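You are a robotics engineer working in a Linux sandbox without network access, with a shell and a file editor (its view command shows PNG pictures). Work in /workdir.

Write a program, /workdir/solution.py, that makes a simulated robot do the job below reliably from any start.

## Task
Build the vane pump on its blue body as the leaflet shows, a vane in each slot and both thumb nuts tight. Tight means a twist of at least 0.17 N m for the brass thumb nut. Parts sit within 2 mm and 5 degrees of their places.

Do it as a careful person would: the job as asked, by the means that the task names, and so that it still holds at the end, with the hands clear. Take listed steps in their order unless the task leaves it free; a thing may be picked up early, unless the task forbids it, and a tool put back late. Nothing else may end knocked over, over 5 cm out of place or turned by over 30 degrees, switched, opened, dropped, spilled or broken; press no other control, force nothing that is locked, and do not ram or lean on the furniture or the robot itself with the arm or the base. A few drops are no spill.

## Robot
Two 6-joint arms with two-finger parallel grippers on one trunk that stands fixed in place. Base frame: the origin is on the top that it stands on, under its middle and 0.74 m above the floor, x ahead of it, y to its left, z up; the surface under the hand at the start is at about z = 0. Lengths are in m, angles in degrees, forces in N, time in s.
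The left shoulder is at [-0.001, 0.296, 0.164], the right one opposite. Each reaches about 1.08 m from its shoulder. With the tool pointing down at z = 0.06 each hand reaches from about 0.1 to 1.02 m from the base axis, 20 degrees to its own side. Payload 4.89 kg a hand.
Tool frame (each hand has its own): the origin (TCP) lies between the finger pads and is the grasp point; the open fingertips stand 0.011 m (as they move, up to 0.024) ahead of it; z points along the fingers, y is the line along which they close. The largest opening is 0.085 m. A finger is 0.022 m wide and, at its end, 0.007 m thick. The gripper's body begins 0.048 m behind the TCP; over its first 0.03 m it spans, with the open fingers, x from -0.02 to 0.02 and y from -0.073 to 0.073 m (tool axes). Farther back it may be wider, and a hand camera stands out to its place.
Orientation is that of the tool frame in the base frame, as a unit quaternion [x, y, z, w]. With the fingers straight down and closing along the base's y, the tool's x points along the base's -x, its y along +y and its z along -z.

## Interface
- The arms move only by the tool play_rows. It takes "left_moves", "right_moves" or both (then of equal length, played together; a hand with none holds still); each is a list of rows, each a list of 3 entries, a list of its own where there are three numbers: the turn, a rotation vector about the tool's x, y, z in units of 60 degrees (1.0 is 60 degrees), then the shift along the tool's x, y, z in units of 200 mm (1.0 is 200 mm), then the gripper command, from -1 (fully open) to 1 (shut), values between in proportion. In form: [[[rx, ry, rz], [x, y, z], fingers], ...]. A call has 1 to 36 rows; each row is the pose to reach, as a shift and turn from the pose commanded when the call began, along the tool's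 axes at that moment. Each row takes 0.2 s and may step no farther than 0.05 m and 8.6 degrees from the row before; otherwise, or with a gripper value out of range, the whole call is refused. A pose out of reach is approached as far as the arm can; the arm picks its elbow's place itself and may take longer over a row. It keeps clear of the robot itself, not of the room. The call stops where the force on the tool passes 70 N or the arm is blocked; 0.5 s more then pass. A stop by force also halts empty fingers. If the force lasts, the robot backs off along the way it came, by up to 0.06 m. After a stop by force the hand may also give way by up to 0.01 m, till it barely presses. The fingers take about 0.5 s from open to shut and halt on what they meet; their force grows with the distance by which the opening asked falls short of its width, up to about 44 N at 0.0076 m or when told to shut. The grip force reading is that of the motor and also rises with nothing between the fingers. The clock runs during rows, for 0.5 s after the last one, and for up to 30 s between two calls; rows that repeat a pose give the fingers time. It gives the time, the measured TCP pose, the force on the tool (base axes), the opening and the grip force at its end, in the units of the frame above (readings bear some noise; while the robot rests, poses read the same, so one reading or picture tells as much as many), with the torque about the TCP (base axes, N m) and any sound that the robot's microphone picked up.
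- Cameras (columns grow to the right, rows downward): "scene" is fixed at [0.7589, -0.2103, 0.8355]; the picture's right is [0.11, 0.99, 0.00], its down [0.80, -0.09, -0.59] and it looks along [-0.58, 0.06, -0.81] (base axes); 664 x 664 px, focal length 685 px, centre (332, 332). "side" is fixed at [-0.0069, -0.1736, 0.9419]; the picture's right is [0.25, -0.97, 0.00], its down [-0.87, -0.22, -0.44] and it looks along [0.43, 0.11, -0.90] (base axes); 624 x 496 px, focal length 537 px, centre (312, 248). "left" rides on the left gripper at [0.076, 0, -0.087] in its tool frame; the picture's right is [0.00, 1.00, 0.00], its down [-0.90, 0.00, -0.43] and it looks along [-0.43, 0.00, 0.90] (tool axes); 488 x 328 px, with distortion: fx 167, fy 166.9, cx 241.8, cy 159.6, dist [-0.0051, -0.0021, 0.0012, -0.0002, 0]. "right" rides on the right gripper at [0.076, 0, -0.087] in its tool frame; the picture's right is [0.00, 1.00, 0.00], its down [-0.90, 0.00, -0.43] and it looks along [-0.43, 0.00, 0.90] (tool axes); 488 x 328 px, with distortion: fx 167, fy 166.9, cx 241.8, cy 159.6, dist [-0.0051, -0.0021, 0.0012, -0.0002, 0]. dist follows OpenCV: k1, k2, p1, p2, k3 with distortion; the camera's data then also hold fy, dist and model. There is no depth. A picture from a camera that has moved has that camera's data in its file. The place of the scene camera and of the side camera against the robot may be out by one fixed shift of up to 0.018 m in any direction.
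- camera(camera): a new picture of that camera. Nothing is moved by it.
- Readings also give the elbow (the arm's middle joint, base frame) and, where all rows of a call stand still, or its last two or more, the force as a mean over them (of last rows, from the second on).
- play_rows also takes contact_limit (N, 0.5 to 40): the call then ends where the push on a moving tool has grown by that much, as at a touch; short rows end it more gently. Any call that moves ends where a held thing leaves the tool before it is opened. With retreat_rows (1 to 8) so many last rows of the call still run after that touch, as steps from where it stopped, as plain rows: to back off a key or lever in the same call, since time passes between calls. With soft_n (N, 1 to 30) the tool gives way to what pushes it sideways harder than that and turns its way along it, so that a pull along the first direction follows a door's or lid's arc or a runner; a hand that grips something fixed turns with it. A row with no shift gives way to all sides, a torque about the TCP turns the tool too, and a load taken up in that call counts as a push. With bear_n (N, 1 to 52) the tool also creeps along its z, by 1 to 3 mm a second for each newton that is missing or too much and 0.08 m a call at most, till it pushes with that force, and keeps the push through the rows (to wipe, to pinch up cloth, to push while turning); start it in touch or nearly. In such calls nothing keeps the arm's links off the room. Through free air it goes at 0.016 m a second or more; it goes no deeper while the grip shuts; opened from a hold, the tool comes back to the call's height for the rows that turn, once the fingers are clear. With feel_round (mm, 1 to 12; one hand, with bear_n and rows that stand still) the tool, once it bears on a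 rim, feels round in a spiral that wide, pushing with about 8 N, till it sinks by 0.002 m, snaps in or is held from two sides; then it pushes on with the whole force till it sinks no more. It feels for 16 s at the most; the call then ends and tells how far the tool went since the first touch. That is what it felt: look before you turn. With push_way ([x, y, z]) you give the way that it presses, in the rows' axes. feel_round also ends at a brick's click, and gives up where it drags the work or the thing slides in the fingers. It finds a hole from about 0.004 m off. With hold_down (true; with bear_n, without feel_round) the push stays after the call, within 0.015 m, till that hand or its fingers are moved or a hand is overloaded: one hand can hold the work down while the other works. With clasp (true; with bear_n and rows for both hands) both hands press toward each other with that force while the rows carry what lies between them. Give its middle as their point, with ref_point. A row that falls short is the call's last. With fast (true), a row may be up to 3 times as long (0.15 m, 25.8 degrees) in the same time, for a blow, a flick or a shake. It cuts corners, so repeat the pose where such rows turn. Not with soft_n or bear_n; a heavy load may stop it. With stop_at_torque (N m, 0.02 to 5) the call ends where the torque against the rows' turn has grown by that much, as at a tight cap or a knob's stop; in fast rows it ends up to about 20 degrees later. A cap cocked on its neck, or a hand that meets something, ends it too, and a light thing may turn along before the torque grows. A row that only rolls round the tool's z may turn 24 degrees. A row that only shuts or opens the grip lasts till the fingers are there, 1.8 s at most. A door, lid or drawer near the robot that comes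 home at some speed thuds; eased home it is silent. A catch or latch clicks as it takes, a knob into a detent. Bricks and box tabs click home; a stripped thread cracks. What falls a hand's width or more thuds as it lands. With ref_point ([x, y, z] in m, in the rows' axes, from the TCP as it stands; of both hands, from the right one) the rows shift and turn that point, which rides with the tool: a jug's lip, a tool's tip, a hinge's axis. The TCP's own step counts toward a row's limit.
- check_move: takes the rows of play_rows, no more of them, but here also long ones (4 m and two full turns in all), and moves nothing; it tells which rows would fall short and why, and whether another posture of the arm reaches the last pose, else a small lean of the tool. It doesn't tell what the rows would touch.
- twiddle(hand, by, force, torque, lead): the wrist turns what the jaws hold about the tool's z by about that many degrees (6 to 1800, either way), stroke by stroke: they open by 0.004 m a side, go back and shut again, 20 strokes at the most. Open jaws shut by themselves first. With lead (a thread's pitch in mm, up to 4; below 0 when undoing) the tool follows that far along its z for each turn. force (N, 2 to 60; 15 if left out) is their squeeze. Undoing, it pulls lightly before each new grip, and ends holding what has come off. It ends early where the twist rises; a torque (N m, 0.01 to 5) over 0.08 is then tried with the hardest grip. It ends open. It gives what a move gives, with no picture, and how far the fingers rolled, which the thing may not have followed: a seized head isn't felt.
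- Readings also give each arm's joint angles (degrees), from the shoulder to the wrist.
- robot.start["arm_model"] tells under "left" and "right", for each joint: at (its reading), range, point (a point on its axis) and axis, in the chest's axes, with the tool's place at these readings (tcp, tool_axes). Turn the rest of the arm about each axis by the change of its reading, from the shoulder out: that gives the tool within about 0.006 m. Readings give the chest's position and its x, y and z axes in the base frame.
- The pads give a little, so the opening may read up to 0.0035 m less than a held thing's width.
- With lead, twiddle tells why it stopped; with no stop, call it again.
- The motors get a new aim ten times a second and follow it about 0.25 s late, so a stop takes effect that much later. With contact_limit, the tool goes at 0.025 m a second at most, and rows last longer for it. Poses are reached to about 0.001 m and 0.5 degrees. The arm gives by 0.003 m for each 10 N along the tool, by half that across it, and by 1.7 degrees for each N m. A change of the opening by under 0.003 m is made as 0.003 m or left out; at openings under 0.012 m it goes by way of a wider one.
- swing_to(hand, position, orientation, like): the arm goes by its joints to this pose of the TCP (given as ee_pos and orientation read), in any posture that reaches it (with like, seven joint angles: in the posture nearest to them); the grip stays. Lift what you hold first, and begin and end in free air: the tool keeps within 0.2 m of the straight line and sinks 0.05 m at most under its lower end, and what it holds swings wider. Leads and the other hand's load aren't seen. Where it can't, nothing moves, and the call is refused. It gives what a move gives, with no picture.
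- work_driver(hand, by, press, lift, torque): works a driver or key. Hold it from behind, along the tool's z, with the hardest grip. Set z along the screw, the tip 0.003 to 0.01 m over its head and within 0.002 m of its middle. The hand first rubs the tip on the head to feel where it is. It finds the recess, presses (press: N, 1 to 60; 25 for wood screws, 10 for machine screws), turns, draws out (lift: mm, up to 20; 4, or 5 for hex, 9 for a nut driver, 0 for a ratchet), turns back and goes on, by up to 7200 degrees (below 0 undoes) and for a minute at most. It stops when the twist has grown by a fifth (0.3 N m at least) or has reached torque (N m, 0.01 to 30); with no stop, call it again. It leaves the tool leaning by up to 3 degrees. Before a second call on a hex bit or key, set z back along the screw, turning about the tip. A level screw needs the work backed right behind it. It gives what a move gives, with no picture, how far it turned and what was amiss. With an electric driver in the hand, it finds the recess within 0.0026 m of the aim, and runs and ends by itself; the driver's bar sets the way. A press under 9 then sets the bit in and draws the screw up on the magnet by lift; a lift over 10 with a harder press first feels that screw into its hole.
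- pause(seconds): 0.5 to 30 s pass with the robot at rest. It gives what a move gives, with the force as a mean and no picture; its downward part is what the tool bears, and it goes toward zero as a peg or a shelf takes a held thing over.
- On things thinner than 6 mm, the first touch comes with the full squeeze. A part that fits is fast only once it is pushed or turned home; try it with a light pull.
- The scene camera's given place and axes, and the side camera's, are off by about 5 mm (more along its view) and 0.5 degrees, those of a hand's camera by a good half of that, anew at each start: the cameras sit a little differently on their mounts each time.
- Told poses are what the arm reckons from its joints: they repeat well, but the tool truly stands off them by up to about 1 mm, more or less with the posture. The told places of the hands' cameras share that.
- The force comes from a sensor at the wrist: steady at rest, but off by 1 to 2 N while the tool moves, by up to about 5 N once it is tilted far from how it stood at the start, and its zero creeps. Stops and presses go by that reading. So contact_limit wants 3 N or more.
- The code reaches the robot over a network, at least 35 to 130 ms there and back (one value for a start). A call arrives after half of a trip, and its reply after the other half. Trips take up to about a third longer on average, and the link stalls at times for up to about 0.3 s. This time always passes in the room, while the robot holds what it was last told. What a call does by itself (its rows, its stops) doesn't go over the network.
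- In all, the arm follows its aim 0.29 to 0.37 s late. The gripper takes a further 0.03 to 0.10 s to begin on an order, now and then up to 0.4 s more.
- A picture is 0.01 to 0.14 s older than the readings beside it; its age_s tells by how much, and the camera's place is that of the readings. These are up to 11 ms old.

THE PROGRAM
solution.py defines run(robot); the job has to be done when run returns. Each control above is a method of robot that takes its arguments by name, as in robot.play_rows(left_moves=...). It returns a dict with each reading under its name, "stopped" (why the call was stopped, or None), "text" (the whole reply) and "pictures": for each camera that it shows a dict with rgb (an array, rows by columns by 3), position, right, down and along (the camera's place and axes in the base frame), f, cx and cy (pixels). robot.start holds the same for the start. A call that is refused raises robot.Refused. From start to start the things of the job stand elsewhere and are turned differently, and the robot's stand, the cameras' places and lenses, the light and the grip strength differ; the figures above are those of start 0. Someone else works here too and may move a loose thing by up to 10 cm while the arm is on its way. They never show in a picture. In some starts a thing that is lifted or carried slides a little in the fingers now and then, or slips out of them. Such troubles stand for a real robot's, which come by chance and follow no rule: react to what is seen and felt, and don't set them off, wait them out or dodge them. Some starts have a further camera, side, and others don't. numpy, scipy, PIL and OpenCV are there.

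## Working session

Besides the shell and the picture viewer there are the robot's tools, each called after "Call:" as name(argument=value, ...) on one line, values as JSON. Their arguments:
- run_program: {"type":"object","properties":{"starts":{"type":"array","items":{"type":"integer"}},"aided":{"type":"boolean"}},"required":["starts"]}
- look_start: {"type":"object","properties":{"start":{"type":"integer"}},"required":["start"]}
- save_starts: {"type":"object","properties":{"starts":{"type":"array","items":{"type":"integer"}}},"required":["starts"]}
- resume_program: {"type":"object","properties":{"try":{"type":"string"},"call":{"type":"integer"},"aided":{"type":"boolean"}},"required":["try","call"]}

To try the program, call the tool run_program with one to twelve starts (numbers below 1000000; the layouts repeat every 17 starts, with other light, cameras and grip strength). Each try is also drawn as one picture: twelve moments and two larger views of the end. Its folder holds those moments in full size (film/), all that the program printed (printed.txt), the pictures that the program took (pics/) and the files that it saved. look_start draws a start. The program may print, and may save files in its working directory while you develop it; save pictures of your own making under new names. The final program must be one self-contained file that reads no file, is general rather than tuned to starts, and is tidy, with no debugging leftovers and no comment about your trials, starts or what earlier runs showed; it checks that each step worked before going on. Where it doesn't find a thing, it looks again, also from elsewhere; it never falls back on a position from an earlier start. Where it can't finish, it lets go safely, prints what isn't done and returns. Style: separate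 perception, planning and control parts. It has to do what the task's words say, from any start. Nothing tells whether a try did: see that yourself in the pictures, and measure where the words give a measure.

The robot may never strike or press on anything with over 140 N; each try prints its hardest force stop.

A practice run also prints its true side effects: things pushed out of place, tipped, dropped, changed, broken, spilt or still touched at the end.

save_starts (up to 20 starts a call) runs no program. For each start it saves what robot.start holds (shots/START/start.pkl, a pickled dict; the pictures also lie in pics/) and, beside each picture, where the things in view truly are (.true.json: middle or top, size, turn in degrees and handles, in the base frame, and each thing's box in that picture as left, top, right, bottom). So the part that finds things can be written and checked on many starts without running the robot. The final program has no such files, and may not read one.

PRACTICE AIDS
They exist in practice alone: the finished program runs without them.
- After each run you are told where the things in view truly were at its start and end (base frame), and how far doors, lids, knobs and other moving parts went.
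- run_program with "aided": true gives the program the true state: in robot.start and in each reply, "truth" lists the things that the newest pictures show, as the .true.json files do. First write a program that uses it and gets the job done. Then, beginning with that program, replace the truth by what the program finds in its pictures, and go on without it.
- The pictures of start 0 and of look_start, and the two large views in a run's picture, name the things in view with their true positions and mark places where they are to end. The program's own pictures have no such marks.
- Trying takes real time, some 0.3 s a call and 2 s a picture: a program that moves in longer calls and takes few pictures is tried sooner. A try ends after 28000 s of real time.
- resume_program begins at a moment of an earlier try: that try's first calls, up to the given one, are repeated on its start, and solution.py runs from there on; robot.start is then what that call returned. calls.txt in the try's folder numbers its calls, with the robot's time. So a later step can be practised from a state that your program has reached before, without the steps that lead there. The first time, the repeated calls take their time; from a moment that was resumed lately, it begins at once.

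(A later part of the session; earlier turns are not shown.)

```bash
cd /workdir/dev && cat p4_planning.py
```

```text
# ====================================================================================== PLANNING

CLEAR_HEIGHT = 116.0
LOOK_HEIGHT, TRAVEL_HEIGHT, SURVEY_HEIGHT = 140.0, 150.0, 200.0
FRONT_LIMIT, HOLE_PLAY, DRAG_LENGTH = 400.0, 1.6, 24.0
ALL_ROUND = tuple(range(0, 360, 30))
UPRIGHT, ON_SIDE, ON_FACE, UPSIDE_DOWN = ORIGIN, pose(pitch=90), pose(roll=90), pose(pitch=180)


@dataclass(frozen=True, eq=False)
class Kind:
    """How a sort of part is gripped and seated.

    The fingertips come down to grip_height, at one of the grip_yaws; room is what the open fingers add to the width,
    and drop how far above its seat it may be let go. It looks the same after a turn by symmetry (0 if round).
    For a part that has fallen: the attitudes in which it comes to rest, each with such a turn, and the holds
    (heights, width and yaws, none if round) at which the pads can meet it.
    """
    name: str
    solid: Solid
    width: float
    grip_height: float
    symmetry: int
    spread: tuple
    attitudes: tuple
    holds: tuple
    grip_yaws: tuple = ALL_ROUND
    two_ended: bool = False
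    room: float = 16.0
    drop: int = 0

    @property
    def thin(self):
        return self.width < 15

    def grasp(self, yaw, lean):
        """The tool's pose in the part's frame."""
        return pose(z=self.grip_height, yaw=yaw, pitch=lean) @ pose(z=fingertips(self.width)) @ DOWN

    def opening(self, width):
        return min(width + self.room, FULL_OPENING)

    def righted(self, place):
        """The same pose, told with the upper end up where the ends are alike."""
        return self.solid.flipped(place) if self.two_ended and tilt_of(place) > 90 else place


RING_YAWS = (155, 335, 72.5, 252.5, 145, 325, 165, 345)
DOWELS = Kind("dowel", DOWEL, 7.8, 34.0, 0, ROUND, ((UPRIGHT, 0), (ON_SIDE, 180)),
              (((24, 32, 16, 40, 8), 7.8, ()),), two_ended=True)
SHAFTS = Kind("shaft", SHAFT, 12.0, 76.0, 60, GUIDED, ((UPRIGHT, 60), (UPSIDE_DOWN, 60), (ON_SIDE, 360)),
              (((45,), 16.5, ()), ((74, 86), 12.0, ()), ((16,), 13.8, ())))
RINGS = Kind("cam ring", RING, 80.0, 12.0, 360, FLAT, ((UPRIGHT, 360),), (((20,), 80.0, RING_YAWS),), RING_YAWS)
ROTORS = Kind("rotor", ROTOR, 53.4, 18.0, 60, FLAT, ((UPRIGHT, 60), (ON_SIDE, 180)),
              (((20, 6), 53.4, ()),), ALL_ROUND[1::2], two_ended=True, drop=16)
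VANES = Kind("vane", VANE, 4.9, 16.0, 180, GUIDED, ((UPRIGHT, 180), (ON_FACE, 180), (ON_SIDE, 180)),
             (((19, 7, 22, 4, 13), 4.9, (0, 180)), ((19, 7, 22, 4, 13), 14.8, (90, 270))), (0, 180),
             two_ended=True, room=12.0, drop=19)
COVERS = Kind("cover", COVER, 27.5, 13.0, 360, FLAT, ((UPRIGHT, 360),), (((21,), 27.5, ()),), room=20.0)
NUTS = Kind("thumb nut", NUT, 21.4, 9.0, 0, ROUND, ((UPRIGHT, 0), (UPSIDE_DOWN, 0), (ON_SIDE, 360)),
            (((17, 12), 21.4, ()),))
HOLDER_SLOTS = {DOWELS: HOLDER_DOWELS, SHAFTS: [HOLDER_SHAFT], VANES: HOLDER_VANES}


@dataclass(frozen=True, eq=False)
class Step:
    """One part to fit, in the body's frame: its seat, the height at which its foot first meets the pump,
    the height from which on it is guided, and the spot on its top that tells whether it is home."""
    name: str
    kind: Kind
    seat: np.ndarray
    entry: float
    guided: float
    spot: tuple


def askew_in(kind, slot, depth):
    """The poses in which a part may stay askew in a slot this deep: a rod leans, and a vane hangs by a corner."""
    if kind is VANES:
        corners = {angle: polar(8.2, -2 * angle) for angle in range(14, 83, 6)}
        return [slot @ pose(yaw=side) @ pose(x, 0, depth + z, pitch=angle) @ pose(x=-7.4)
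                for side in (0, 180) for angle, (x, z) in corners.items()]
    poses, radius = [], kind.solid.points[kind.solid.points[:, 2] < depth, 0].max()
    for tilt in np.arange(11, 30, 240 / kind.solid.height):
        cosine, sine = polar(1.0, tilt)
        sunk = min((2 * radius * (1 - cosine) + HOLE_PLAY) / sine, depth / cosine)
        leaning = pose(radius + HOLE_PLAY / 2, 0, depth, pitch=tilt) @ pose(-radius, 0, -sunk)
        poses += [slot @ pose(yaw=bearing) @ leaning @ pose(yaw=-bearing)
                  for bearing in np.linspace(0, 360, round(1.5 * kind.solid.height * sine), endpoint=False)]
    return poses


def is_alike(kind, place, other):
    """Whether a part lies about the same way at two poses."""
    miss = transform(place, kind.solid.middle) - transform(other, kind.solid.middle)
    alignment = place[:3, 2] @ other[:3, 2]
    return length(miss) < 4 and (abs(alignment) if kind.two_ended else alignment) > 0.98


def leaflet_steps():
    steps = [Step(f"dowel {n + 1}", DOWELS, pose(*hole, DOWEL_FOOT), BODY_TOP, BODY_TOP - 1.4, (0, 0, 48))
             for n, hole in enumerate(DOWEL_HOLES)]
    steps += [Step("shaft", SHAFTS, pose(z=SHAFT_FOOT), BODY_TOP, BODY_TOP - 15, (0, 0, 96)),
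              Step("cam ring", RINGS, pose(z=BODY_TOP), STUD_TOP, BODY_TOP + 4, (*polar(35, 252), 26)),
              Step("rotor", ROTORS, pose(z=BODY_TOP), SHAFT_FOOT + 96, RING_TOP - 6, (*polar(28, 90), 26))]
    steps += [Step(f"vane {n + 1}", VANES, pose(*polar(VANE_CIRCLE, 60 * n), BODY_TOP, 60 * n), RING_TOP, RING_TOP - 5,
                   (7, 0, 26)) for n in range(6)]
    steps += [Step("cover", COVERS, pose(z=RING_TOP), SHAFT_FOOT + 96, RING_TOP + 3, (*polar(30, 252), 9))]
    steps += [Step(f"thumb nut {n + 1}", NUTS, pose(*stud, COVER_TOP), STUD_TOP, STUD_TOP - 1.5, (0, 0, 21))
              for n, stud in enumerate(STUDS)]
    return steps


STEPS = leaflet_steps()


def bore_beyond(seat):
    """About how far from the shaft's axis the cam ring's bore lies, in line with a vane's seat."""
    return BORE.radius + BORE.centre @ seat[:2, 0]


@dataclass
class Plan:
    """How a hand moves a part: the tool's pose in the part's frame, the width between the pads,
    the part's pose at the end, and the height above that at which the hand lets go."""
    hand: Hand
    kind: Kind
    grasp: np.ndarray
    width: float
    goal: np.ndarray
    drop: float = 0.0

    @property
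    def opening(self):
        return self.kind.opening(self.width)

    @property
    def held(self):
        """The part's pose while the hand holds it."""
        return self.hand.tool @ inverse(self.grasp)

    @property
    def carrying_height(self):
        """The tool's height at which the part passes over everything, however the hand is turned on the way."""
        points = transform(inverse(self.grasp), self.kind.solid.points)
        below = np.linalg.norm(points, axis=1).max() if lean_of(self.grasp) > 18 else points[:, 2].max()
        return max(TRAVEL_HEIGHT, CLEAR_HEIGHT + below)


def clearance(tool, opening, obstacles):
    """About how far the gripper stays from the bench and from these (solid, pose) pairs."""
    corners, hulls = gripper_shape(round(opening))
    corners = transform(tool, corners)
    gap = corners[:, 2].min()
    for solid, place in obstacles:
        if gap > 0 and apart(place, tool) < solid.radius + 200:
            points = transform(inverse(tool) @ place, solid.points)
            gap = min(gap, solid.distance(transform(inverse(place), corners)).min(),
                      *((points @ planes[:, :3].T + planes[:, 3]).max(1).min() for planes in hulls))
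    return float(gap)


def awkwardness(hand, tool):
    """Lower for an easy wrist, and for a hand that keeps back from what stands at the bench's far side."""
    front = transform(tool, gripper_shape(40)[0])[:, 0].max()
    return abs(hand.twist(tool)) / 60 + max(0.0, front - FRONT_LIMIT) / 15


def cheapest_first(options):
    return [option for _, option in sorted(options, key=lambda pair: pair[0])]


# ---- from the bench to the seat

def grasps(hand, kind, place, obstacles, leans):
    """The grasps of a standing part that touch nothing known, the easiest first."""
    options, opening = [], kind.opening(kind.width)
    for yaw, lean in itertools.product(kind.grip_yaws, leans):
        grasp = kind.grasp(yaw, lean)
        if hand.may_reach(place @ grasp) and clearance(place @ grasp, opening, [(kind.solid, place)]) > 1.5:
            gap = clearance(place @ grasp, opening, obstacles)
            if gap > 1.5:
                options.append((awkwardness(hand, place @ grasp) + max(0.0, 7 - gap) + abs(lean), grasp))
    return cheapest_first(options)


def seatings(hand, kind, seat, grasp, obstacles):
    """A plan for each turn of the seat at which the hand has room to let go."""
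    goals = [seat @ pose(yaw=yaw) for yaw in range(0, 360, kind.symmetry or 30)]
    for goal in sorted(goals, key=lambda goal: awkwardness(hand, goal @ grasp)):
        for drop in range((kind.drop + 1) * hand.may_reach(goal @ grasp)):
            tool = shifted(goal, z=drop) @ grasp
            if min(clearance(tool, opening, obstacles) for opening in (kind.width, kind.opening(kind.width))) > 1.5:
                yield Plan(hand, kind, grasp, kind.width, goal, drop)
                break


def fittings(hand, kind, place, seat, obstacles, leans):
    for grasp in grasps(hand, kind, place, obstacles, leans)[:16]:
        yield from itertools.islice(seatings(hand, kind, seat, grasp, obstacles), 3)


def within_reach(plan, place):
    """Whether the arm can take the part at this pose and bring it to the plan's goal."""
    first, last = shifted(place, z=-2) @ plan.grasp, shifted(plan.goal, z=plan.drop) @ plan.grasp
    over_first, over_last = (at_height(tool, plan.carrying_height) for tool in (first, last))
    return plan.hand.reaches(over_first, first, over_first, over_last, last)


def centred(kind, grasp):
    """The grasp once the shut fingers have brought a standing part to their middle and in line with their pads."""
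    grip = pose(z=kind.grip_height, yaw=180 * round(tool_yaw(grasp) / 180) if kind is VANES else tool_yaw(grasp))
    tool = inverse(grip) @ grasp
    return grip @ pose(tool[0, 3], 0, tool[2, 3], pitch=np.degrees(np.arctan2(-tool[0, 2], -tool[2, 2]))) @ DOWN


def plan_touch(hand, spot, obstacles):
    """The tool's pose with the shut fingertips on this spot, or None."""
    options = []
    for yaw, lean in itertools.product(range(0, 360, 15), (0, 8, 16)):
        tool = pose(*spot, yaw, lean) @ pose(z=fingertips(0)) @ DOWN
        if hand.may_reach(tool):
            gap = clearance(shifted(tool, z=5 + lean / 4), 0, obstacles)
            if gap > 1.5:
                options.append((awkwardness(hand, tool) + max(0.0, 4 - gap) + lean, tool))
    return next((tool for tool in cheapest_first(options)[:40] if hand.reaches(at_height(tool, TRAVEL_HEIGHT), tool)), None)


def strokes(hand, spots, obstacles):
    """Sets of the tool's poses, leaning alike, with one corner of the shut fingertips on each of these spots."""
    options, corners = [], box_corners((-10.2, 10.2), (-5, 5), (fingertips(0),))
    obstacles = [(solid, place) for solid, place in obstacles if solid not in (RING, ROTOR, VANE)]
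    for yaw, pitch, roll in itertools.product(range(0, 360, 15), (-8, 8), (-10, 10)):
        turn = pose(yaw=yaw, pitch=pitch, roll=roll) @ DOWN
        lowest = min(transform(turn, corners), key=lambda corner: corner[2])
        tools = [shifted(turn, *(spot - lowest)) for spot in spots]
        if all(map(hand.may_reach, tools)):
            gap = min(clearance(shifted(tool, z=-2), 0, obstacles) for tool in tools)
            if gap > 1.5:
                options.append((awkwardness(hand, tools[0]) + max(0.0, 5 - gap), tools))
    return cheapest_first(options)


# ---- from wherever a part lies to a free spot

PAD_POSTURES = ((0, 0), (0, 8), (0, -8), (20, 11), (-20, -11), (-35, -11), (35, 11), (55, 11), (35, -11), (-35, 11))
PAD_DEPTHS = (8.0, 5.0, 3.3, 1.7)


def holds_at(kind, place):
    """Where the pads can meet a part in this attitude: frames in the part's own with y from pad to pad, and widths."""
    up = place[2, :3]
    level = np.degrees(np.arctan2(up[1], up[0]))
    round_yaws = ALL_ROUND if abs(up[2]) > 0.94 else (level, level + 180)
    holds = [(pose(z=z, yaw=yaw), width) for heights, width, yaws in kind.holds for z in heights
             for yaw in yaws or round_yaws]
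    if kind.solid.height < 50:
        yaw = 90 * round(level / 90) if kind is VANES else level
        holds += [(pose(*kind.solid.middle, yaw, roll=roll), kind.solid.height) for roll in (90, -90)]
    return [(hold, width) for hold, width in holds if abs(up @ hold[:3, 1]) < 0.45]


def pinches(hand, kind, place, obstacles):
    """The grasps of a part in any attitude that touch nothing known, as hold, width and grasp, the surest first.

    A leaning hand takes the part with the lowest corner of its pads, so that it can turn it on the way.
    """
    options = []
    for (hold, width), (lean, across) in itertools.product(holds_at(kind, place), PAD_POSTURES):
        down = -(place @ hold)[2, :3]
        upright = hold @ pose(pitch=np.degrees(np.arctan2(down[0], down[2])))
        for depth in PAD_DEPTHS:
            grasp = upright @ pose(z=depth, pitch=lean) @ pose(across, 0, -fingertips(width))
            tool, opening = place @ grasp, kind.opening(width)
            if not hand.may_reach(tool):
                break
            if clearance(tool, opening, [(kind.solid, place)] + obstacles) > 0.4:
                cramped = max(0.0, 3.4 - clearance(shifted(tool, z=3), opening, obstacles))
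                off_middle = length(place_of(hold) - kind.solid.middle)
                cost = (awkwardness(hand, tool) / 2 + 2 * cramped + off_middle / 10 + 8 / depth + abs(across) / 10
                        + 3 * (width == kind.solid.height))
                options.append((cost, (hold, width, grasp)))
                break
    return cheapest_first(options)


def free_spots(hands, body, solid, near, obstacles):
    """Spots on the bench round the pump with room for a part, the roomiest and nearest to a place first."""
    options = []
    for x, y in itertools.product(range(160, 401, 40), range(-280, 281, 40)):
        spot = np.array([x, body[1, 3] + y])
        room = min(other.distance(transform(inverse(at), [[*spot, 3]]))[0] for other, at in obstacles)
        reaching = sum(290 < length(spot - hand.base) < 860 for hand in hands)
        if reaching and room > solid.radius + 22 and x + max(solid.radius, solid.height / 2) < LEAFLET_FOOT - 25:
            options.append((apart(spot, near) - 3 * min(room, 90) - 150 * reaching, spot))
    return cheapest_first(options)


def can_be_stood_up(hand, kind, place, obstacles):
    """Whether the hand has room to lean toward the upper end of a part that lies at this pose."""
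    bearing = np.degrees(np.arctan2(place[1, 2], place[0, 2]))
    tools = (pose(*transform(place, kind.solid.middle)[:2], 10, bearing + 180 * end, 55) @ pose(z=24) @ DOWN
             for end in range(1 + kind.two_ended))
    return any(hand.may_reach(tool) and clearance(shifted(tool, z=10), 35, obstacles) > 6 for tool in tools)


def settings_down(hand, kind, hold, width, grasp, tilt, spots, obstacles):
    """Plans that set a held part on one of the spots, with its axis this far from upright."""
    turns = [pose(pitch=pitch) @ inverse(at_height(hold, 0)) for pitch in (0, 90, 180, 270)]
    spare = 3.0 if tilt == 0 else -3.0
    for turn in turns:
        rest = kind.solid.resting(turn)
        if (abs(tilt_of(kind.righted(rest)) - tilt) < 1 and lean_of(rest @ grasp) < 58
                and clearance(shifted(rest, z=-spare) @ grasp, width, []) > 0):
            for spot in spots:
                goals = [pose(*spot, 0, yaw) @ rest for yaw in ALL_ROUND]
                goals = cheapest_first((awkwardness(hand, goal @ grasp), goal) for goal in goals
                                       if hand.may_reach(goal @ grasp))
                clear = (goal for goal in goals if (tilt != 90 or can_be_stood_up(hand, kind, goal, obstacles))
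                         and clearance(shifted(goal, z=10) @ grasp, kind.opening(width), obstacles) > 6
                         and gap_to(kind.solid, goal, obstacles) > 15)
                yield from (Plan(hand, kind, grasp, width, goal) for goal in itertools.islice(clear, 2))


def relocations(hand, kind, place, grips, tilt, spots, obstacles):
    """Plans for these grips. A part that is held far from its middle sags, so that it can't be stood up that way."""
    for hold, width, grasp in grips:
        if tilt or tilt_of(place) < 45 or length(place_of(hold) - kind.solid.middle) < 20:
            yield from itertools.islice(settings_down(hand, kind, hold, width, grasp, tilt, spots, obstacles), 4)


def straightenings(hand, kind, under_top, upright, obstacles):
    """Plans for the open fingers to come down round a leaning rod's top and to push it over its hole."""
    way = place_of(inverse(upright) @ under_top)
    for off, side, rise in itertools.product((0, 15, -15, 30, -30), (90, -90), (0, 6)):
        grasp = pose(z=rise) @ kind.grasp(np.degrees(np.arctan2(way[1], way[0])) + side + off, 0)
        plan = Plan(hand, kind, grasp, kind.width + 8, upright)
        if all(hand.may_reach(at @ grasp) and clearance(at @ grasp, plan.opening, obstacles) > 2
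               for at in (under_top, upright)):
            yield plan


def drags(hand, kind, place, obstacles):
    """Plans that draw a part toward the open with the shut fingertips on its top, for when no grip has room."""
    def gap(share, bearing):
        moved = shifted(place, *polar(share * DRAG_LENGTH, bearing))
        forward = transform(moved, kind.solid.points)[:, 0]
        return min(gap_to(kind.solid, moved, obstacles), forward.min() - MAST_RADIUS, LEAFLET_FOOT - forward.max())

    middle, top = transform(place, kind.solid.middle), transform(place, kind.solid.points)[:, 2].max()
    aheads, yaws = (BORE.radius + 3,) if kind is RINGS else (0, 5), (0, 180, 90, 270, 45, 135, 225, 315)
    bearings = cheapest_first((-gap(1, bearing) - gap(2, bearing) / 4, bearing) for bearing in range(0, 360, 15)
                              if min(gap(0.3, bearing), gap(0.6, bearing), gap(1, bearing)) > gap(0, 0) - 1)
    for bearing, ahead, lean, yaw in itertools.product(bearings[:5], aheads, (0, 15, 30), yaws):
        tip = pose(*(middle[:2] + polar(ahead, bearing)), top, bearing + yaw, lean)
        grasp = inverse(place) @ tip @ pose(z=fingertips(0)) @ DOWN
        goal = shifted(place, *polar(DRAG_LENGTH, bearing))
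        if all(hand.may_reach(at @ grasp) and clearance(shifted(at, z=1 + lean / 5) @ grasp, 0, obstacles) > 0.5
               for at in (place, goal)):
            yield Plan(hand, kind, grasp, 0.0, goal)


# ---- where to look from

def viewpoints(hand, spot, height, yaws, obstacles):
    """The poses within reach from which the hand's camera sees this spot on the bench, the easiest first."""
    options, leeway = [], min(60.0, 12 + height / 3)
    for yaw, off in itertools.product(yaws, (0, -leeway, leeway)):
        tool = tool_pose(*(spot + polar(50 + off, yaw)), height, yaw)
        if hand.may_reach(tool) and keeps_off_leaflet(transform(tool, gripper_shape(FULL_OPENING)[0])):
            options.append((awkwardness(hand, tool) + abs(off) / 20, tool))
    return (tool for tool in cheapest_first(options)[:8]
            if (height >= LOOK_HEIGHT or clearance(tool, FULL_OPENING, obstacles) > 12)
            and hand.reaches(at_height(tool, max(height, TRAVEL_HEIGHT + 30)), tool))


def calibration_poses(hand, spot):
    """Poses round a spot with the wrist turned three ways, which show where the camera sits on the tool."""
    for twist, ahead in ((-110, 0), (-110, 60), (0, 60), (0, 0), (110, 0), (110, 60)):
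        yaw = hand.heading(tool_pose(*spot, 0, 0)) + twist
        away = spot + polar(ahead, yaw) - hand.base
        tool = tool_pose(*(hand.base + away * max(1.0, 260 / length(away))), LOOK_HEIGHT, yaw)
        if hand.reaches(tool):
            yield tool


def search_spots(trail, body):
    """Spots to look at for a lost part: along its trail, then all over the work area from there outward."""
    grid = [np.array([x, body[1, 3] + y]) for x in (150, 290, 430) for y in range(-450, 451, 150)]
    spots = []
    for spot in trail + sorted(grid, key=lambda spot: min(apart(spot, near) for near in trail)):
        if all(apart(spot, earlier) > 85 for earlier in spots):
            spots.append(spot)
    return spots
```

```bash
cd /workdir/dev && sed -n 1,420p p5_job.py
```

```text
# ====================================================================================== THE JOB

THREAD_PITCH, NUT_TORQUE, NUT_TRIED, NUT_TIGHT = 1.25, 0.25, 0.215, 0.19
ATTEMPTS, HOME_WITHIN, THICK_END = 24, 1.6, 12.9
SURE, UNSURE = 0.55, 0.28
SHADOW_BARS = (0.4, 0.45, 0.55, 0.7, 0.9, 1.1)


class Hopeless(Exception):
    """The job can't be carried on."""


@dataclass(eq=False)
class Part:
    """A loose part. place is None while it is lost or carried, and slot is its pose in the holder while it stands there.

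    For the search: the spots where it has lately been, the best of the unsure sightings, and where tries have failed.
    """
    kind: Kind
    slot: np.ndarray = None
    place: np.ndarray = None
    last_place: np.ndarray = None
    trail: list = field(default_factory=list)
    hunch: Fit = None
    failed_at: list = field(default_factory=list)
    mishaps: int = 0

    @property
    def standing(self):
        return self.place is not None and tilt_of(self.place) < 3

    def lose(self):
        if self.place is not None:
            self.trail.insert(0, transform(self.place, self.kind.solid.middle)[:2])
            self.last_place, self.place, self.slot, self.hunch = self.place, None, None, None

    def trust_hunch(self, bar):
        if self.place is None and self.hunch and self.hunch.score > bar:
            self.place = self.kind.righted(self.hunch.pose)
            dev("   => ", show(self.place), round(self.hunch.score, 2), true_note(self.kind, self.place))  # DEV

    def doubt(self, place):
        """What speaks against a pose: the tries that have already failed there."""
        middle = transform(place, self.kind.solid.middle)
        return 0.08 * sum(apart(middle, spot) < 15 for spot in self.failed_at)


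class Bench:
    """The hands, and what is known of where things are. Each hand has its own pose of the body."""

    def __init__(self, robot):
        self.hands = [Hand(robot, "left"), Hand(robot, "right")]
        self.hand = self.hands[0]
        self.bodies = {}
        self.holder = None
        self.parts = [Part(kind, slot) for kind, slots in HOLDER_SLOTS.items() for slot in slots]
        self.parts += [Part(kind) for kind in (ROTORS, COVERS, RINGS, NUTS, NUTS)]
        self.fitted = {}

    @property
    def body(self):
        return self.bodies[self.hand]

    def use(self, hand):
        for other in self.hands:
            if other is not hand:
                other.park()
        hand.unpark()
        self.hand = hand

    def ready_hands(self):
        """The calibrated hands, the one at work first."""
        return sorted(self.bodies, key=lambda hand: hand is not self.hand)

    def pump(self):
        return [(BODY, ORIGIN)] + [(step.kind.solid, place) for step, place in self.fitted.items()]

    def kit(self):
        return [(HOLDER, ORIGIN)] + [(part.kind.solid, part.slot) for part in self.parts if part.slot is not None]

    def things(self, *but):
        """All that is known to be on the bench, as (solid, pose) pairs."""
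        things = [(solid, self.body @ place) for solid, place in self.pump()]
        things += [(part.kind.solid, part.place) for part in self.parts if part not in but and part.place is not None]
        return things + ([] if self.holder is None or HOLDER in but else [(HOLDER, self.holder)])

    def beside_kit(self):
        return self.things(HOLDER, *(part for part in self.parts if part.slot is not None))

    def set_holder(self, place):
        self.holder = place
        for part in self.parts:
            if part.slot is not None:
                part.place = None if place is None else place @ part.slot

    def empty_slots(self, kind):
        return [slot for slot in HOLDER_SLOTS.get(kind, [])
                if self.holder is not None and not any(part.slot is slot for part in self.parts)]

    def askew_poses(self, kind, spot, half):
        """The poses near a spot in which a part may be caught in a slot of the holder or of the rotor."""
        slots = [(self.holder @ slot, HOLDER_TOP - HOLDER_FLOOR) for slot in self.empty_slots(kind)]
        step = STEPS[len(self.fitted)]
        if kind is VANES and step.kind is VANES:
            slots += [(self.body @ step.seat @ pose(x=outward), RING_TOP - BODY_TOP) for outward in (0, 3)]
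        return [place for slot, depth in slots if apart(slot, spot) < half for place in askew_in(kind, slot, depth)]

    def hole_of(self, part):
        """The hole in the holder in which a rod leans, or None."""
        return next((slot for slot in self.empty_slots(part.kind) if part.kind is not VANES and tilt_of(part.place) < 35
                     and length(place_of(self.holder @ slot) - place_of(part.place)) < 9), None)

    def surfaces(self, spot, half):
        """The level surfaces within a square on which a part may come to rest, as centre, half width and height."""
        tops = [PLATE_TOP, BODY_TOP] + [{RINGS: RING_TOP, COVERS: COVER_TOP}[step.kind] for step in self.fitted
                                        if step.kind in (RINGS, COVERS)]
        raised = [(self.body, 70, top) for top in tops] + [(self.holder, 85, HOLDER_TOP)] * (self.holder is not None)
        return [(spot, half, 0.0)] + [(spot, half, top) if half < size else (spot_of(frame), size, top)
                                      for frame, size, top in raised if apart(frame, spot) < half + size]

    def in_work_area(self, place):
        return (place[0, 3] > 0 and apart(place, self.body) < 600
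                and all(apart(place, base) > 100 for base in [ORIGIN] + [hand.base for hand in self.hands]))

    def oddity(self, kind, place):
        """What speaks against a small part out here, where the leaflet's stand and other jobs' things look like one."""
        middle = transform(place, kind.solid.middle)
        front = max([LEAFLET_FOOT - 10] + [transform(at, solid.points)[:, 0].max() + 10 for solid, at in self.things()
                                           if solid is HOLDER])
        return 0.3 * (kind.thin and middle[0] > front or kind.width < 25 and apart(middle, self.body) > 470)

    def next_part(self, kind):
        """The part of this kind to go on with: one on the pump, else the easiest to take."""
        def order(part):
            on_pump = any(apart(near, self.body) < 60 for near in (part.trail[:1] if part.place is None else [part.place]))
            return part.mishaps // 4, not on_pump, part.place is None, not part.standing, part.slot is not None

        return min((part for part in self.parts if part.kind is kind), key=order)


class Scout:
    """Finds things with the hands' cameras and keeps the bench up to date."""

    def __init__(self, bench):
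        self.bench = bench

    def look_over(self, spot, heights, yaws, obstacles=()):
        """A picture of a spot, in a list, from the first of these heights at which the hand has room; else none."""
        hand = self.bench.hand
        tool = next((tool for height in heights for tool in viewpoints(hand, spot, height, yaws, obstacles)), None)
        if tool is None:
            return []
        hand.set_opening(FULL_OPENING)
        try:
            hand.travel(at_height(tool, max(tool[2, 3], LOOK_HEIGHT)), TRAVEL_HEIGHT)
        except OutOfReach:
            return []
        if tool[2, 3] < LOOK_HEIGHT and hand.feel(tool, limit=6):
            hand.rise(15)
        return [hand.look()]

    def look_round(self, spot, heights=(LOOK_HEIGHT, SURVEY_HEIGHT), obstacles=()):
        """Pictures of a spot from three sides."""
        hand = self.bench.hand
        yaws = hand.heading(tool_pose(*spot, 0, 0)) + np.array([0, -25, 25])
        twists = (110, 0, -110) if hand.twist(hand.aim) > 0 else (-110, 0, 110)
        views = [view for twist in twists for view in self.look_over(spot, heights, yaws + twist, obstacles)]
        hand.rise_to(LOOK_HEIGHT)
        return views

    def calibrate(self, guess):
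        """Fits the body and the camera's mount together; returns whether the pictures bear them out."""
        hand, views = self.bench.hand, []
        for tool in calibration_poses(hand, spot_of(guess)):
            hand.move(tool) if views else hand.travel(tool, TRAVEL_HEIGHT)
            views.append(hand.look())
        if len(views) < 4:
            return False
        pieces = [(BODY, ORIGIN)]
        [[(_, guess)]] = search_poses(pieces, views[2:3], place_of(guess), 30, yaw_of(guess) + np.arange(-4, 5, 2), 1)
        fit = fit_pose(pieces, guess, views, reaches=(5, 4, 3) + WIDE, calibrate=True)
        hand.mount.calibrated = True
        fit = fit_pose(pieces, fit.pose, views, reaches=NARROW, calibrate=True)
        dev("calibrated", hand.side, len(views), show(fit.pose), round(fit.score, 2), hand.mount.error.round(4))  # DEV
        if fit.score < 0.45:
            hand.mount.reset()
            return False
        self.bench.bodies[hand] = fit.pose
        return True

    def find_body(self):
        """Sweeps the bench till the body is found; returns the pictures round it."""
        bench = self.bench
        for x, hand in itertools.product((290, 220), bench.hands):
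            bench.use(hand)
            views = [view for y in range(850, -451, -130)
                     for view in self.look_over(np.array([x, y * hand.outward]), (SURVEY_HEIGHT,), (-90, 90))]
            if any(self.calibrate(fit.pose) for fit in find_poses([(BODY, ORIGIN)], views, 360)[:2] if fit.score > 0.25):
                return [view for view in views if abs(view.middle[1] - bench.body[1, 3]) < 500]
        raise Hopeless("the pump's body wasn't found")

    def survey(self):
        bench = self.bench
        for hand in sorted(bench.hands, key=lambda hand: -hand.tool[1, 3] * hand.outward):
            hand.park()
        views = self.find_body()
        self.find_holder(views)
        for part in bench.parts:
            if part.slot is None:
                self.pick_out(part, views)
        first, guess = bench.hand, bench.body
        for hand in bench.hands:
            if hand is not first and hand.may_reach(hand.upright(*place_of(guess))):
                bench.use(hand)
                if not self.calibrate(guess):
                    bench.use(first)

    def find_holder(self, views):
        bench = self.bench
        bench.set_holder(None)
        fits = find_poses(bench.kit(), views, 360, FLAT, bench.things())
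        dev("kit", [(show(fit.pose), round(fit.score, 2)) for fit in fits[:2]])  # DEV
        if fits and fits[0].score > 0.33:
            bench.set_holder(fits[0].pose)

    def pick_out(self, part, views):
        kind, bench = part.kind, self.bench
        fits = find_poses([(kind.solid, ORIGIN)], views, kind.symmetry, kind.spread, bench.things(), 8)
        fits = [fit for fit in fits if apart(fit.pose, bench.body) < 520]
        dev("found", kind.name, [(place_of(f.pose)[:2].round(), round(f.score, 2)) for f in fits[:3]])  # DEV
        if fits and fits[0].score > (0.6 if kind is NUTS else 0.42):
            part.place = fits[0].pose

    def locate(self, part, views):
        """Corrects the pose of a standing part from pictures taken on the way down to it."""
        bench, kind = self.bench, part.kind
        if part.slot is not None:
            fit = fit_pose(bench.kit(), bench.holder, views[-1:], FLAT, bench.beside_kit())
        else:
            fit = fit_pose([(kind.solid, ORIGIN)], part.place, views, kind.spread, bench.things(part))
        dev("  located", views[-1].index, show(fit.pose), round(fit.score, 2), round(fit.seen), true_note(kind, fit.pose @ (ORIGIN if part.slot is None else part.slot)))  # DEV
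        if fit.score < (0.25 if kind.thin and part.slot is None else 0.35):
            raise Trouble(f"the {kind.name} isn't at its place")
        if part.slot is not None:
            bench.set_holder(fit.pose)
        else:
            part.place = fit.pose

    def confirm(self, part, place, views):
        """How well the pictures bear out a part about at this pose."""
        solid, others = part.kind.solid, self.bench.things(part)
        spread = part.kind.spread if tilt_of(place) < 3 else FLAT
        return evidence(solid, fit_part(solid, place, views, spread, others, NARROW).pose, views, others)

    def views_of(self, spot, heights=(LOOK_HEIGHT, SURVEY_HEIGHT)):
        """Pictures round a spot, from the first hand that gets more than one."""
        bench, views = self.bench, []
        for hand in sorted(bench.ready_hands(), key=lambda hand: not hand.is_at_ease(spot)):
            if len(views) < 2 and 140 < length(spot - hand.base) < 930:
                bench.use(hand)
                views = self.look_round(spot, heights, bench.things())
        return views

    def vanes_out(self, bar):
        """Of the vanes with room to slide, those that aren't seen to be all the way in."""
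        bench = self.bench
        steps = [step for step in STEPS if step.kind is VANES and bore_beyond(step.seat) > ROTOR.radius + 3]
        views = self.views_of(transform(bench.body, [0, 14, 0])[:2], (CLEAR_HEIGHT, LOOK_HEIGHT))
        if not views:
            return steps
        shaft = bench.body @ pose(z=SHAFT_FOOT)
        rotor = fit_pose([(ROTOR, ORIGIN)], at_height(shaft, BODY_TOP), views, (1, 1, 0, 0, 0, 2), [(SHAFT, shaft)]).pose
        dev("  SHADOWS", [v.index for v in views], [[round(slot_shadow(rotor @ pose(yaw=yaw_of(step.seat)), vs, shaft), 2) for vs in [views] + [[v] for v in views]] for step in steps], true_slots(bench))  # DEV
        return [step for step in steps if slot_shadow(rotor @ pose(yaw=yaw_of(step.seat)), views, shaft) > bar]

    def take_stock(self, spot):
        """Looks round a spot, gives up the poses that no longer hold and finds the lost parts there."""
        bench, views = self.bench, self.views_of(spot)
        dev("  stock", spot.round(), [view.index for view in views])  # DEV
        if len(views) < 2:
            return
        if bench.holder is None:
            self.find_holder(views)
        elif apart(bench.holder, spot) < 170:
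            fit = fit_pose(bench.kit(), bench.holder, views, FLAT, bench.beside_kit())
            dev("  holder", show(fit.pose), round(fit.score, 2))  # DEV
            bench.set_holder(fit.pose) if fit.score > 0.35 else self.find_holder(views)
        for part in bench.parts:
            if part.place is not None and apart(part.place, spot) < 110:
                fit = self.confirm(part, part.place, views)
                dev("   check", part.kind.name, spot_of(part.place).round(), round(fit.score, 2), round(fit.seen))  # DEV
                if fit.score < 0.14 and fit.seen > 30:
                    part.lose()
        for part in bench.parts:
            if part.place is None and part.slot is None:
                self.find_in_place(part, views) or self.find_fallen(part, views, spot)

    def find_in_place(self, part, views):
        """Whether a lost part stands in the holder or where it last stood."""
        bench = self.bench
        for slot in bench.empty_slots(part.kind):
            fit = self.confirm(part, bench.holder @ slot, views)
            dev("   slot", part.kind.name, spot_of(fit.pose).round(), round(fit.score, 2), round(fit.seen))  # DEV
            rivals = (evidence(part.kind.solid, place, views, bench.things()).score
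                      for place in bench.askew_poses(part.kind, fit.pose, 10))
            if (fit.score - part.doubt(fit.pose) / 2 > 0.4 and apart(fit.pose, bench.holder @ slot) < 2
                    and all(fit.score > rival for rival in rivals)):
                part.place, part.slot = bench.holder @ slot, slot
                return True
        if part.last_place is not None and tilt_of(part.last_place) < 3:
            fit = self.confirm(part, part.last_place, views)
            dev("   last", part.kind.name, spot_of(fit.pose).round(), round(fit.score, 2), round(fit.seen))  # DEV
            if fit.score - part.doubt(fit.pose) > 0.6:
                part.place = fit.pose
        return part.place is not None

    def find_fallen(self, part, views, spot):
        """Picks out the likeliest poses of a part that may lie anyhow, and makes sure from close by."""
        bench, kind = self.bench, part.kind
        others, tried = bench.things(), []

        def candidates(pictures, centre, half, *guesses):
            fits = resting_fits(kind.solid, kind.attitudes, pictures, bench.surfaces(centre, half), others,
                                bench.in_work_area, [*guesses, *bench.askew_poses(kind, centre, half)])
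            fits = [Fit(f.pose, f.score - part.doubt(f.pose) - bench.oddity(kind, f.pose), f.seen) for f in fits]
            dev("   fits", kind.name, [v.index for v in pictures], [(transform(f.pose, kind.solid.middle).round().astype(int).tolist(), round(tilt_of(f.pose)), round(f.score, 2), round(f.seen)) for f in fits[:4]], true_all(kind))  # DEV
            return best_first(fits)

        best = part.hunch or Fit(None, UNSURE, 0.0)
        for fit in candidates(views, spot, 160):
            middle = transform(fit.pose, kind.solid.middle)[:2]
            if fit.score > max(UNSURE, best.score - 0.1) and len(tried) < 3 and all(apart(middle, t) > 30 for t in tried):
                tried.append(middle)
                close = self.look_round(middle, (45, 70, 100, LOOK_HEIGHT), others + [(kind.solid, fit.pose)])
                closer = candidates(close, middle, 35, fit.pose) if len(close) > 1 else [fit]
                if closer and closer[0].score > UNSURE and is_alike(kind, closer[0].pose, fit.pose):
                    closer[0].score = max(closer[0].score, fit.score)
                best = best_first([best] + closer)[0]
        if best.pose is not None:
            part.hunch = best
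            part.trust_hunch(SURE)

    def search(self, part):
        """Looks from spot to spot for a lost part, and makes do with a less sure sighting the longer that takes."""
        bench = self.bench
        for _ in range(2):
            for count, spot in enumerate(search_spots(part.trail or [spot_of(bench.body)], bench.body), 1):
                self.take_stock(spot)
                part.trust_hunch(SURE - 0.03 * count)
                if part.place is not None:
                    return
            part.failed_at.clear()
        raise Hopeless(f"a {part.kind.name} wasn't found")


class Fitter:
    """Moves the parts: takes them, seats them, stands up what has fallen and checks each step."""

    def __init__(self, bench, scout):
        self.bench, self.scout = bench, scout
        self.part = self.plan = None
        self.misses = []

    @property
    def hand(self):
        return self.bench.hand

    def holds(self):
        return self.plan is not None and -3.6 < self.hand.opening - self.plan.width < 2.5

    def has_failed(self, hand, tool):
        """Whether the hand has twice tried in vain from about this pose."""
        return sum(other is hand and length(place_of(tool) - place_of(missed)) < 10
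                   and length(turn_of(tool @ inverse(missed))) < 25 for other, missed in self.misses) >= 2

    def first_possible(self, place, plans_of):
        """The first of either hand's plans for a part at this pose that the arm can carry out, or None."""
        for hand in self.bench.ready_hands():
            plans = (plan for plan in plans_of(hand) if not self.has_failed(hand, place @ plan.grasp))
            for plan in itertools.islice(plans, 60):
                self.bench.use(hand)
                if within_reach(plan, place):
                    dev("  plan", hand.side, "grasp", show(plan.grasp @ DOWN), "w", plan.width, "goal", show(plan.goal), "drop", plan.drop, "leans", round(lean_of(place @ plan.grasp)), round(lean_of(plan.goal @ plan.grasp)))  # DEV
                    return plan
        return None

    # ---- taking and letting go

    def grip(self, part, plan):
        """Shuts the fingers on a part; returns False, with an empty hand, if it is the other end of the shaft."""
        hand, kind = self.hand, part.kind
        self.part = part
        self.misses.append((hand, part.place @ plan.grasp))
        hand.set_opening(plan.opening)
        hand.travel(at_height(part.place @ plan.grasp, LOOK_HEIGHT + 4), TRAVEL_HEIGHT)
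        if part.standing:
            views = [hand.look()]
            self.scout.locate(part, views)
            close = shifted(part.place @ plan.grasp, z=kind.solid.height - kind.grip_height + 8)
            if close[2, 3] < LOOK_HEIGHT - 14:
                if hand.feel(close, limit=7):
                    raise Trouble(f"something is in the way above the {kind.name}")
                self.scout.locate(part, views + [hand.look()])
        tool = hand.unturned(part.place @ plan.grasp, np.array([0, 0, fingertips(plan.width)]))
        over = at_height(tool, min(tool[2, 3] + 25, hand.aim[2, 3] - 4))
        if hand.feel(at_height(tool, hand.aim[2, 3] - 4), over, tool, limit=6):
            say(hand, f"touched {place_of(hand.tool) - place_of(tool)}")  # DEV
            if hand.tool[2, 3] > tool[2, 3] + 2:
                raise Trouble(f"the fingers met something beside the {kind.name}")
            hand.rise(1.0)
        self.plan = plan
        hand.set_opening(0) if part.standing else self.pinch(part, plan, tool)
        say(hand, "shut")  # DEV
        if not self.holds():
            raise Trouble(f"the {kind.name} isn't between the fingers")
        self.misses.pop()
        if kind is SHAFTS and plan.width < 15 and (hand.opening > THICK_END) != (plan.width > THICK_END):
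            self.let_go()
```

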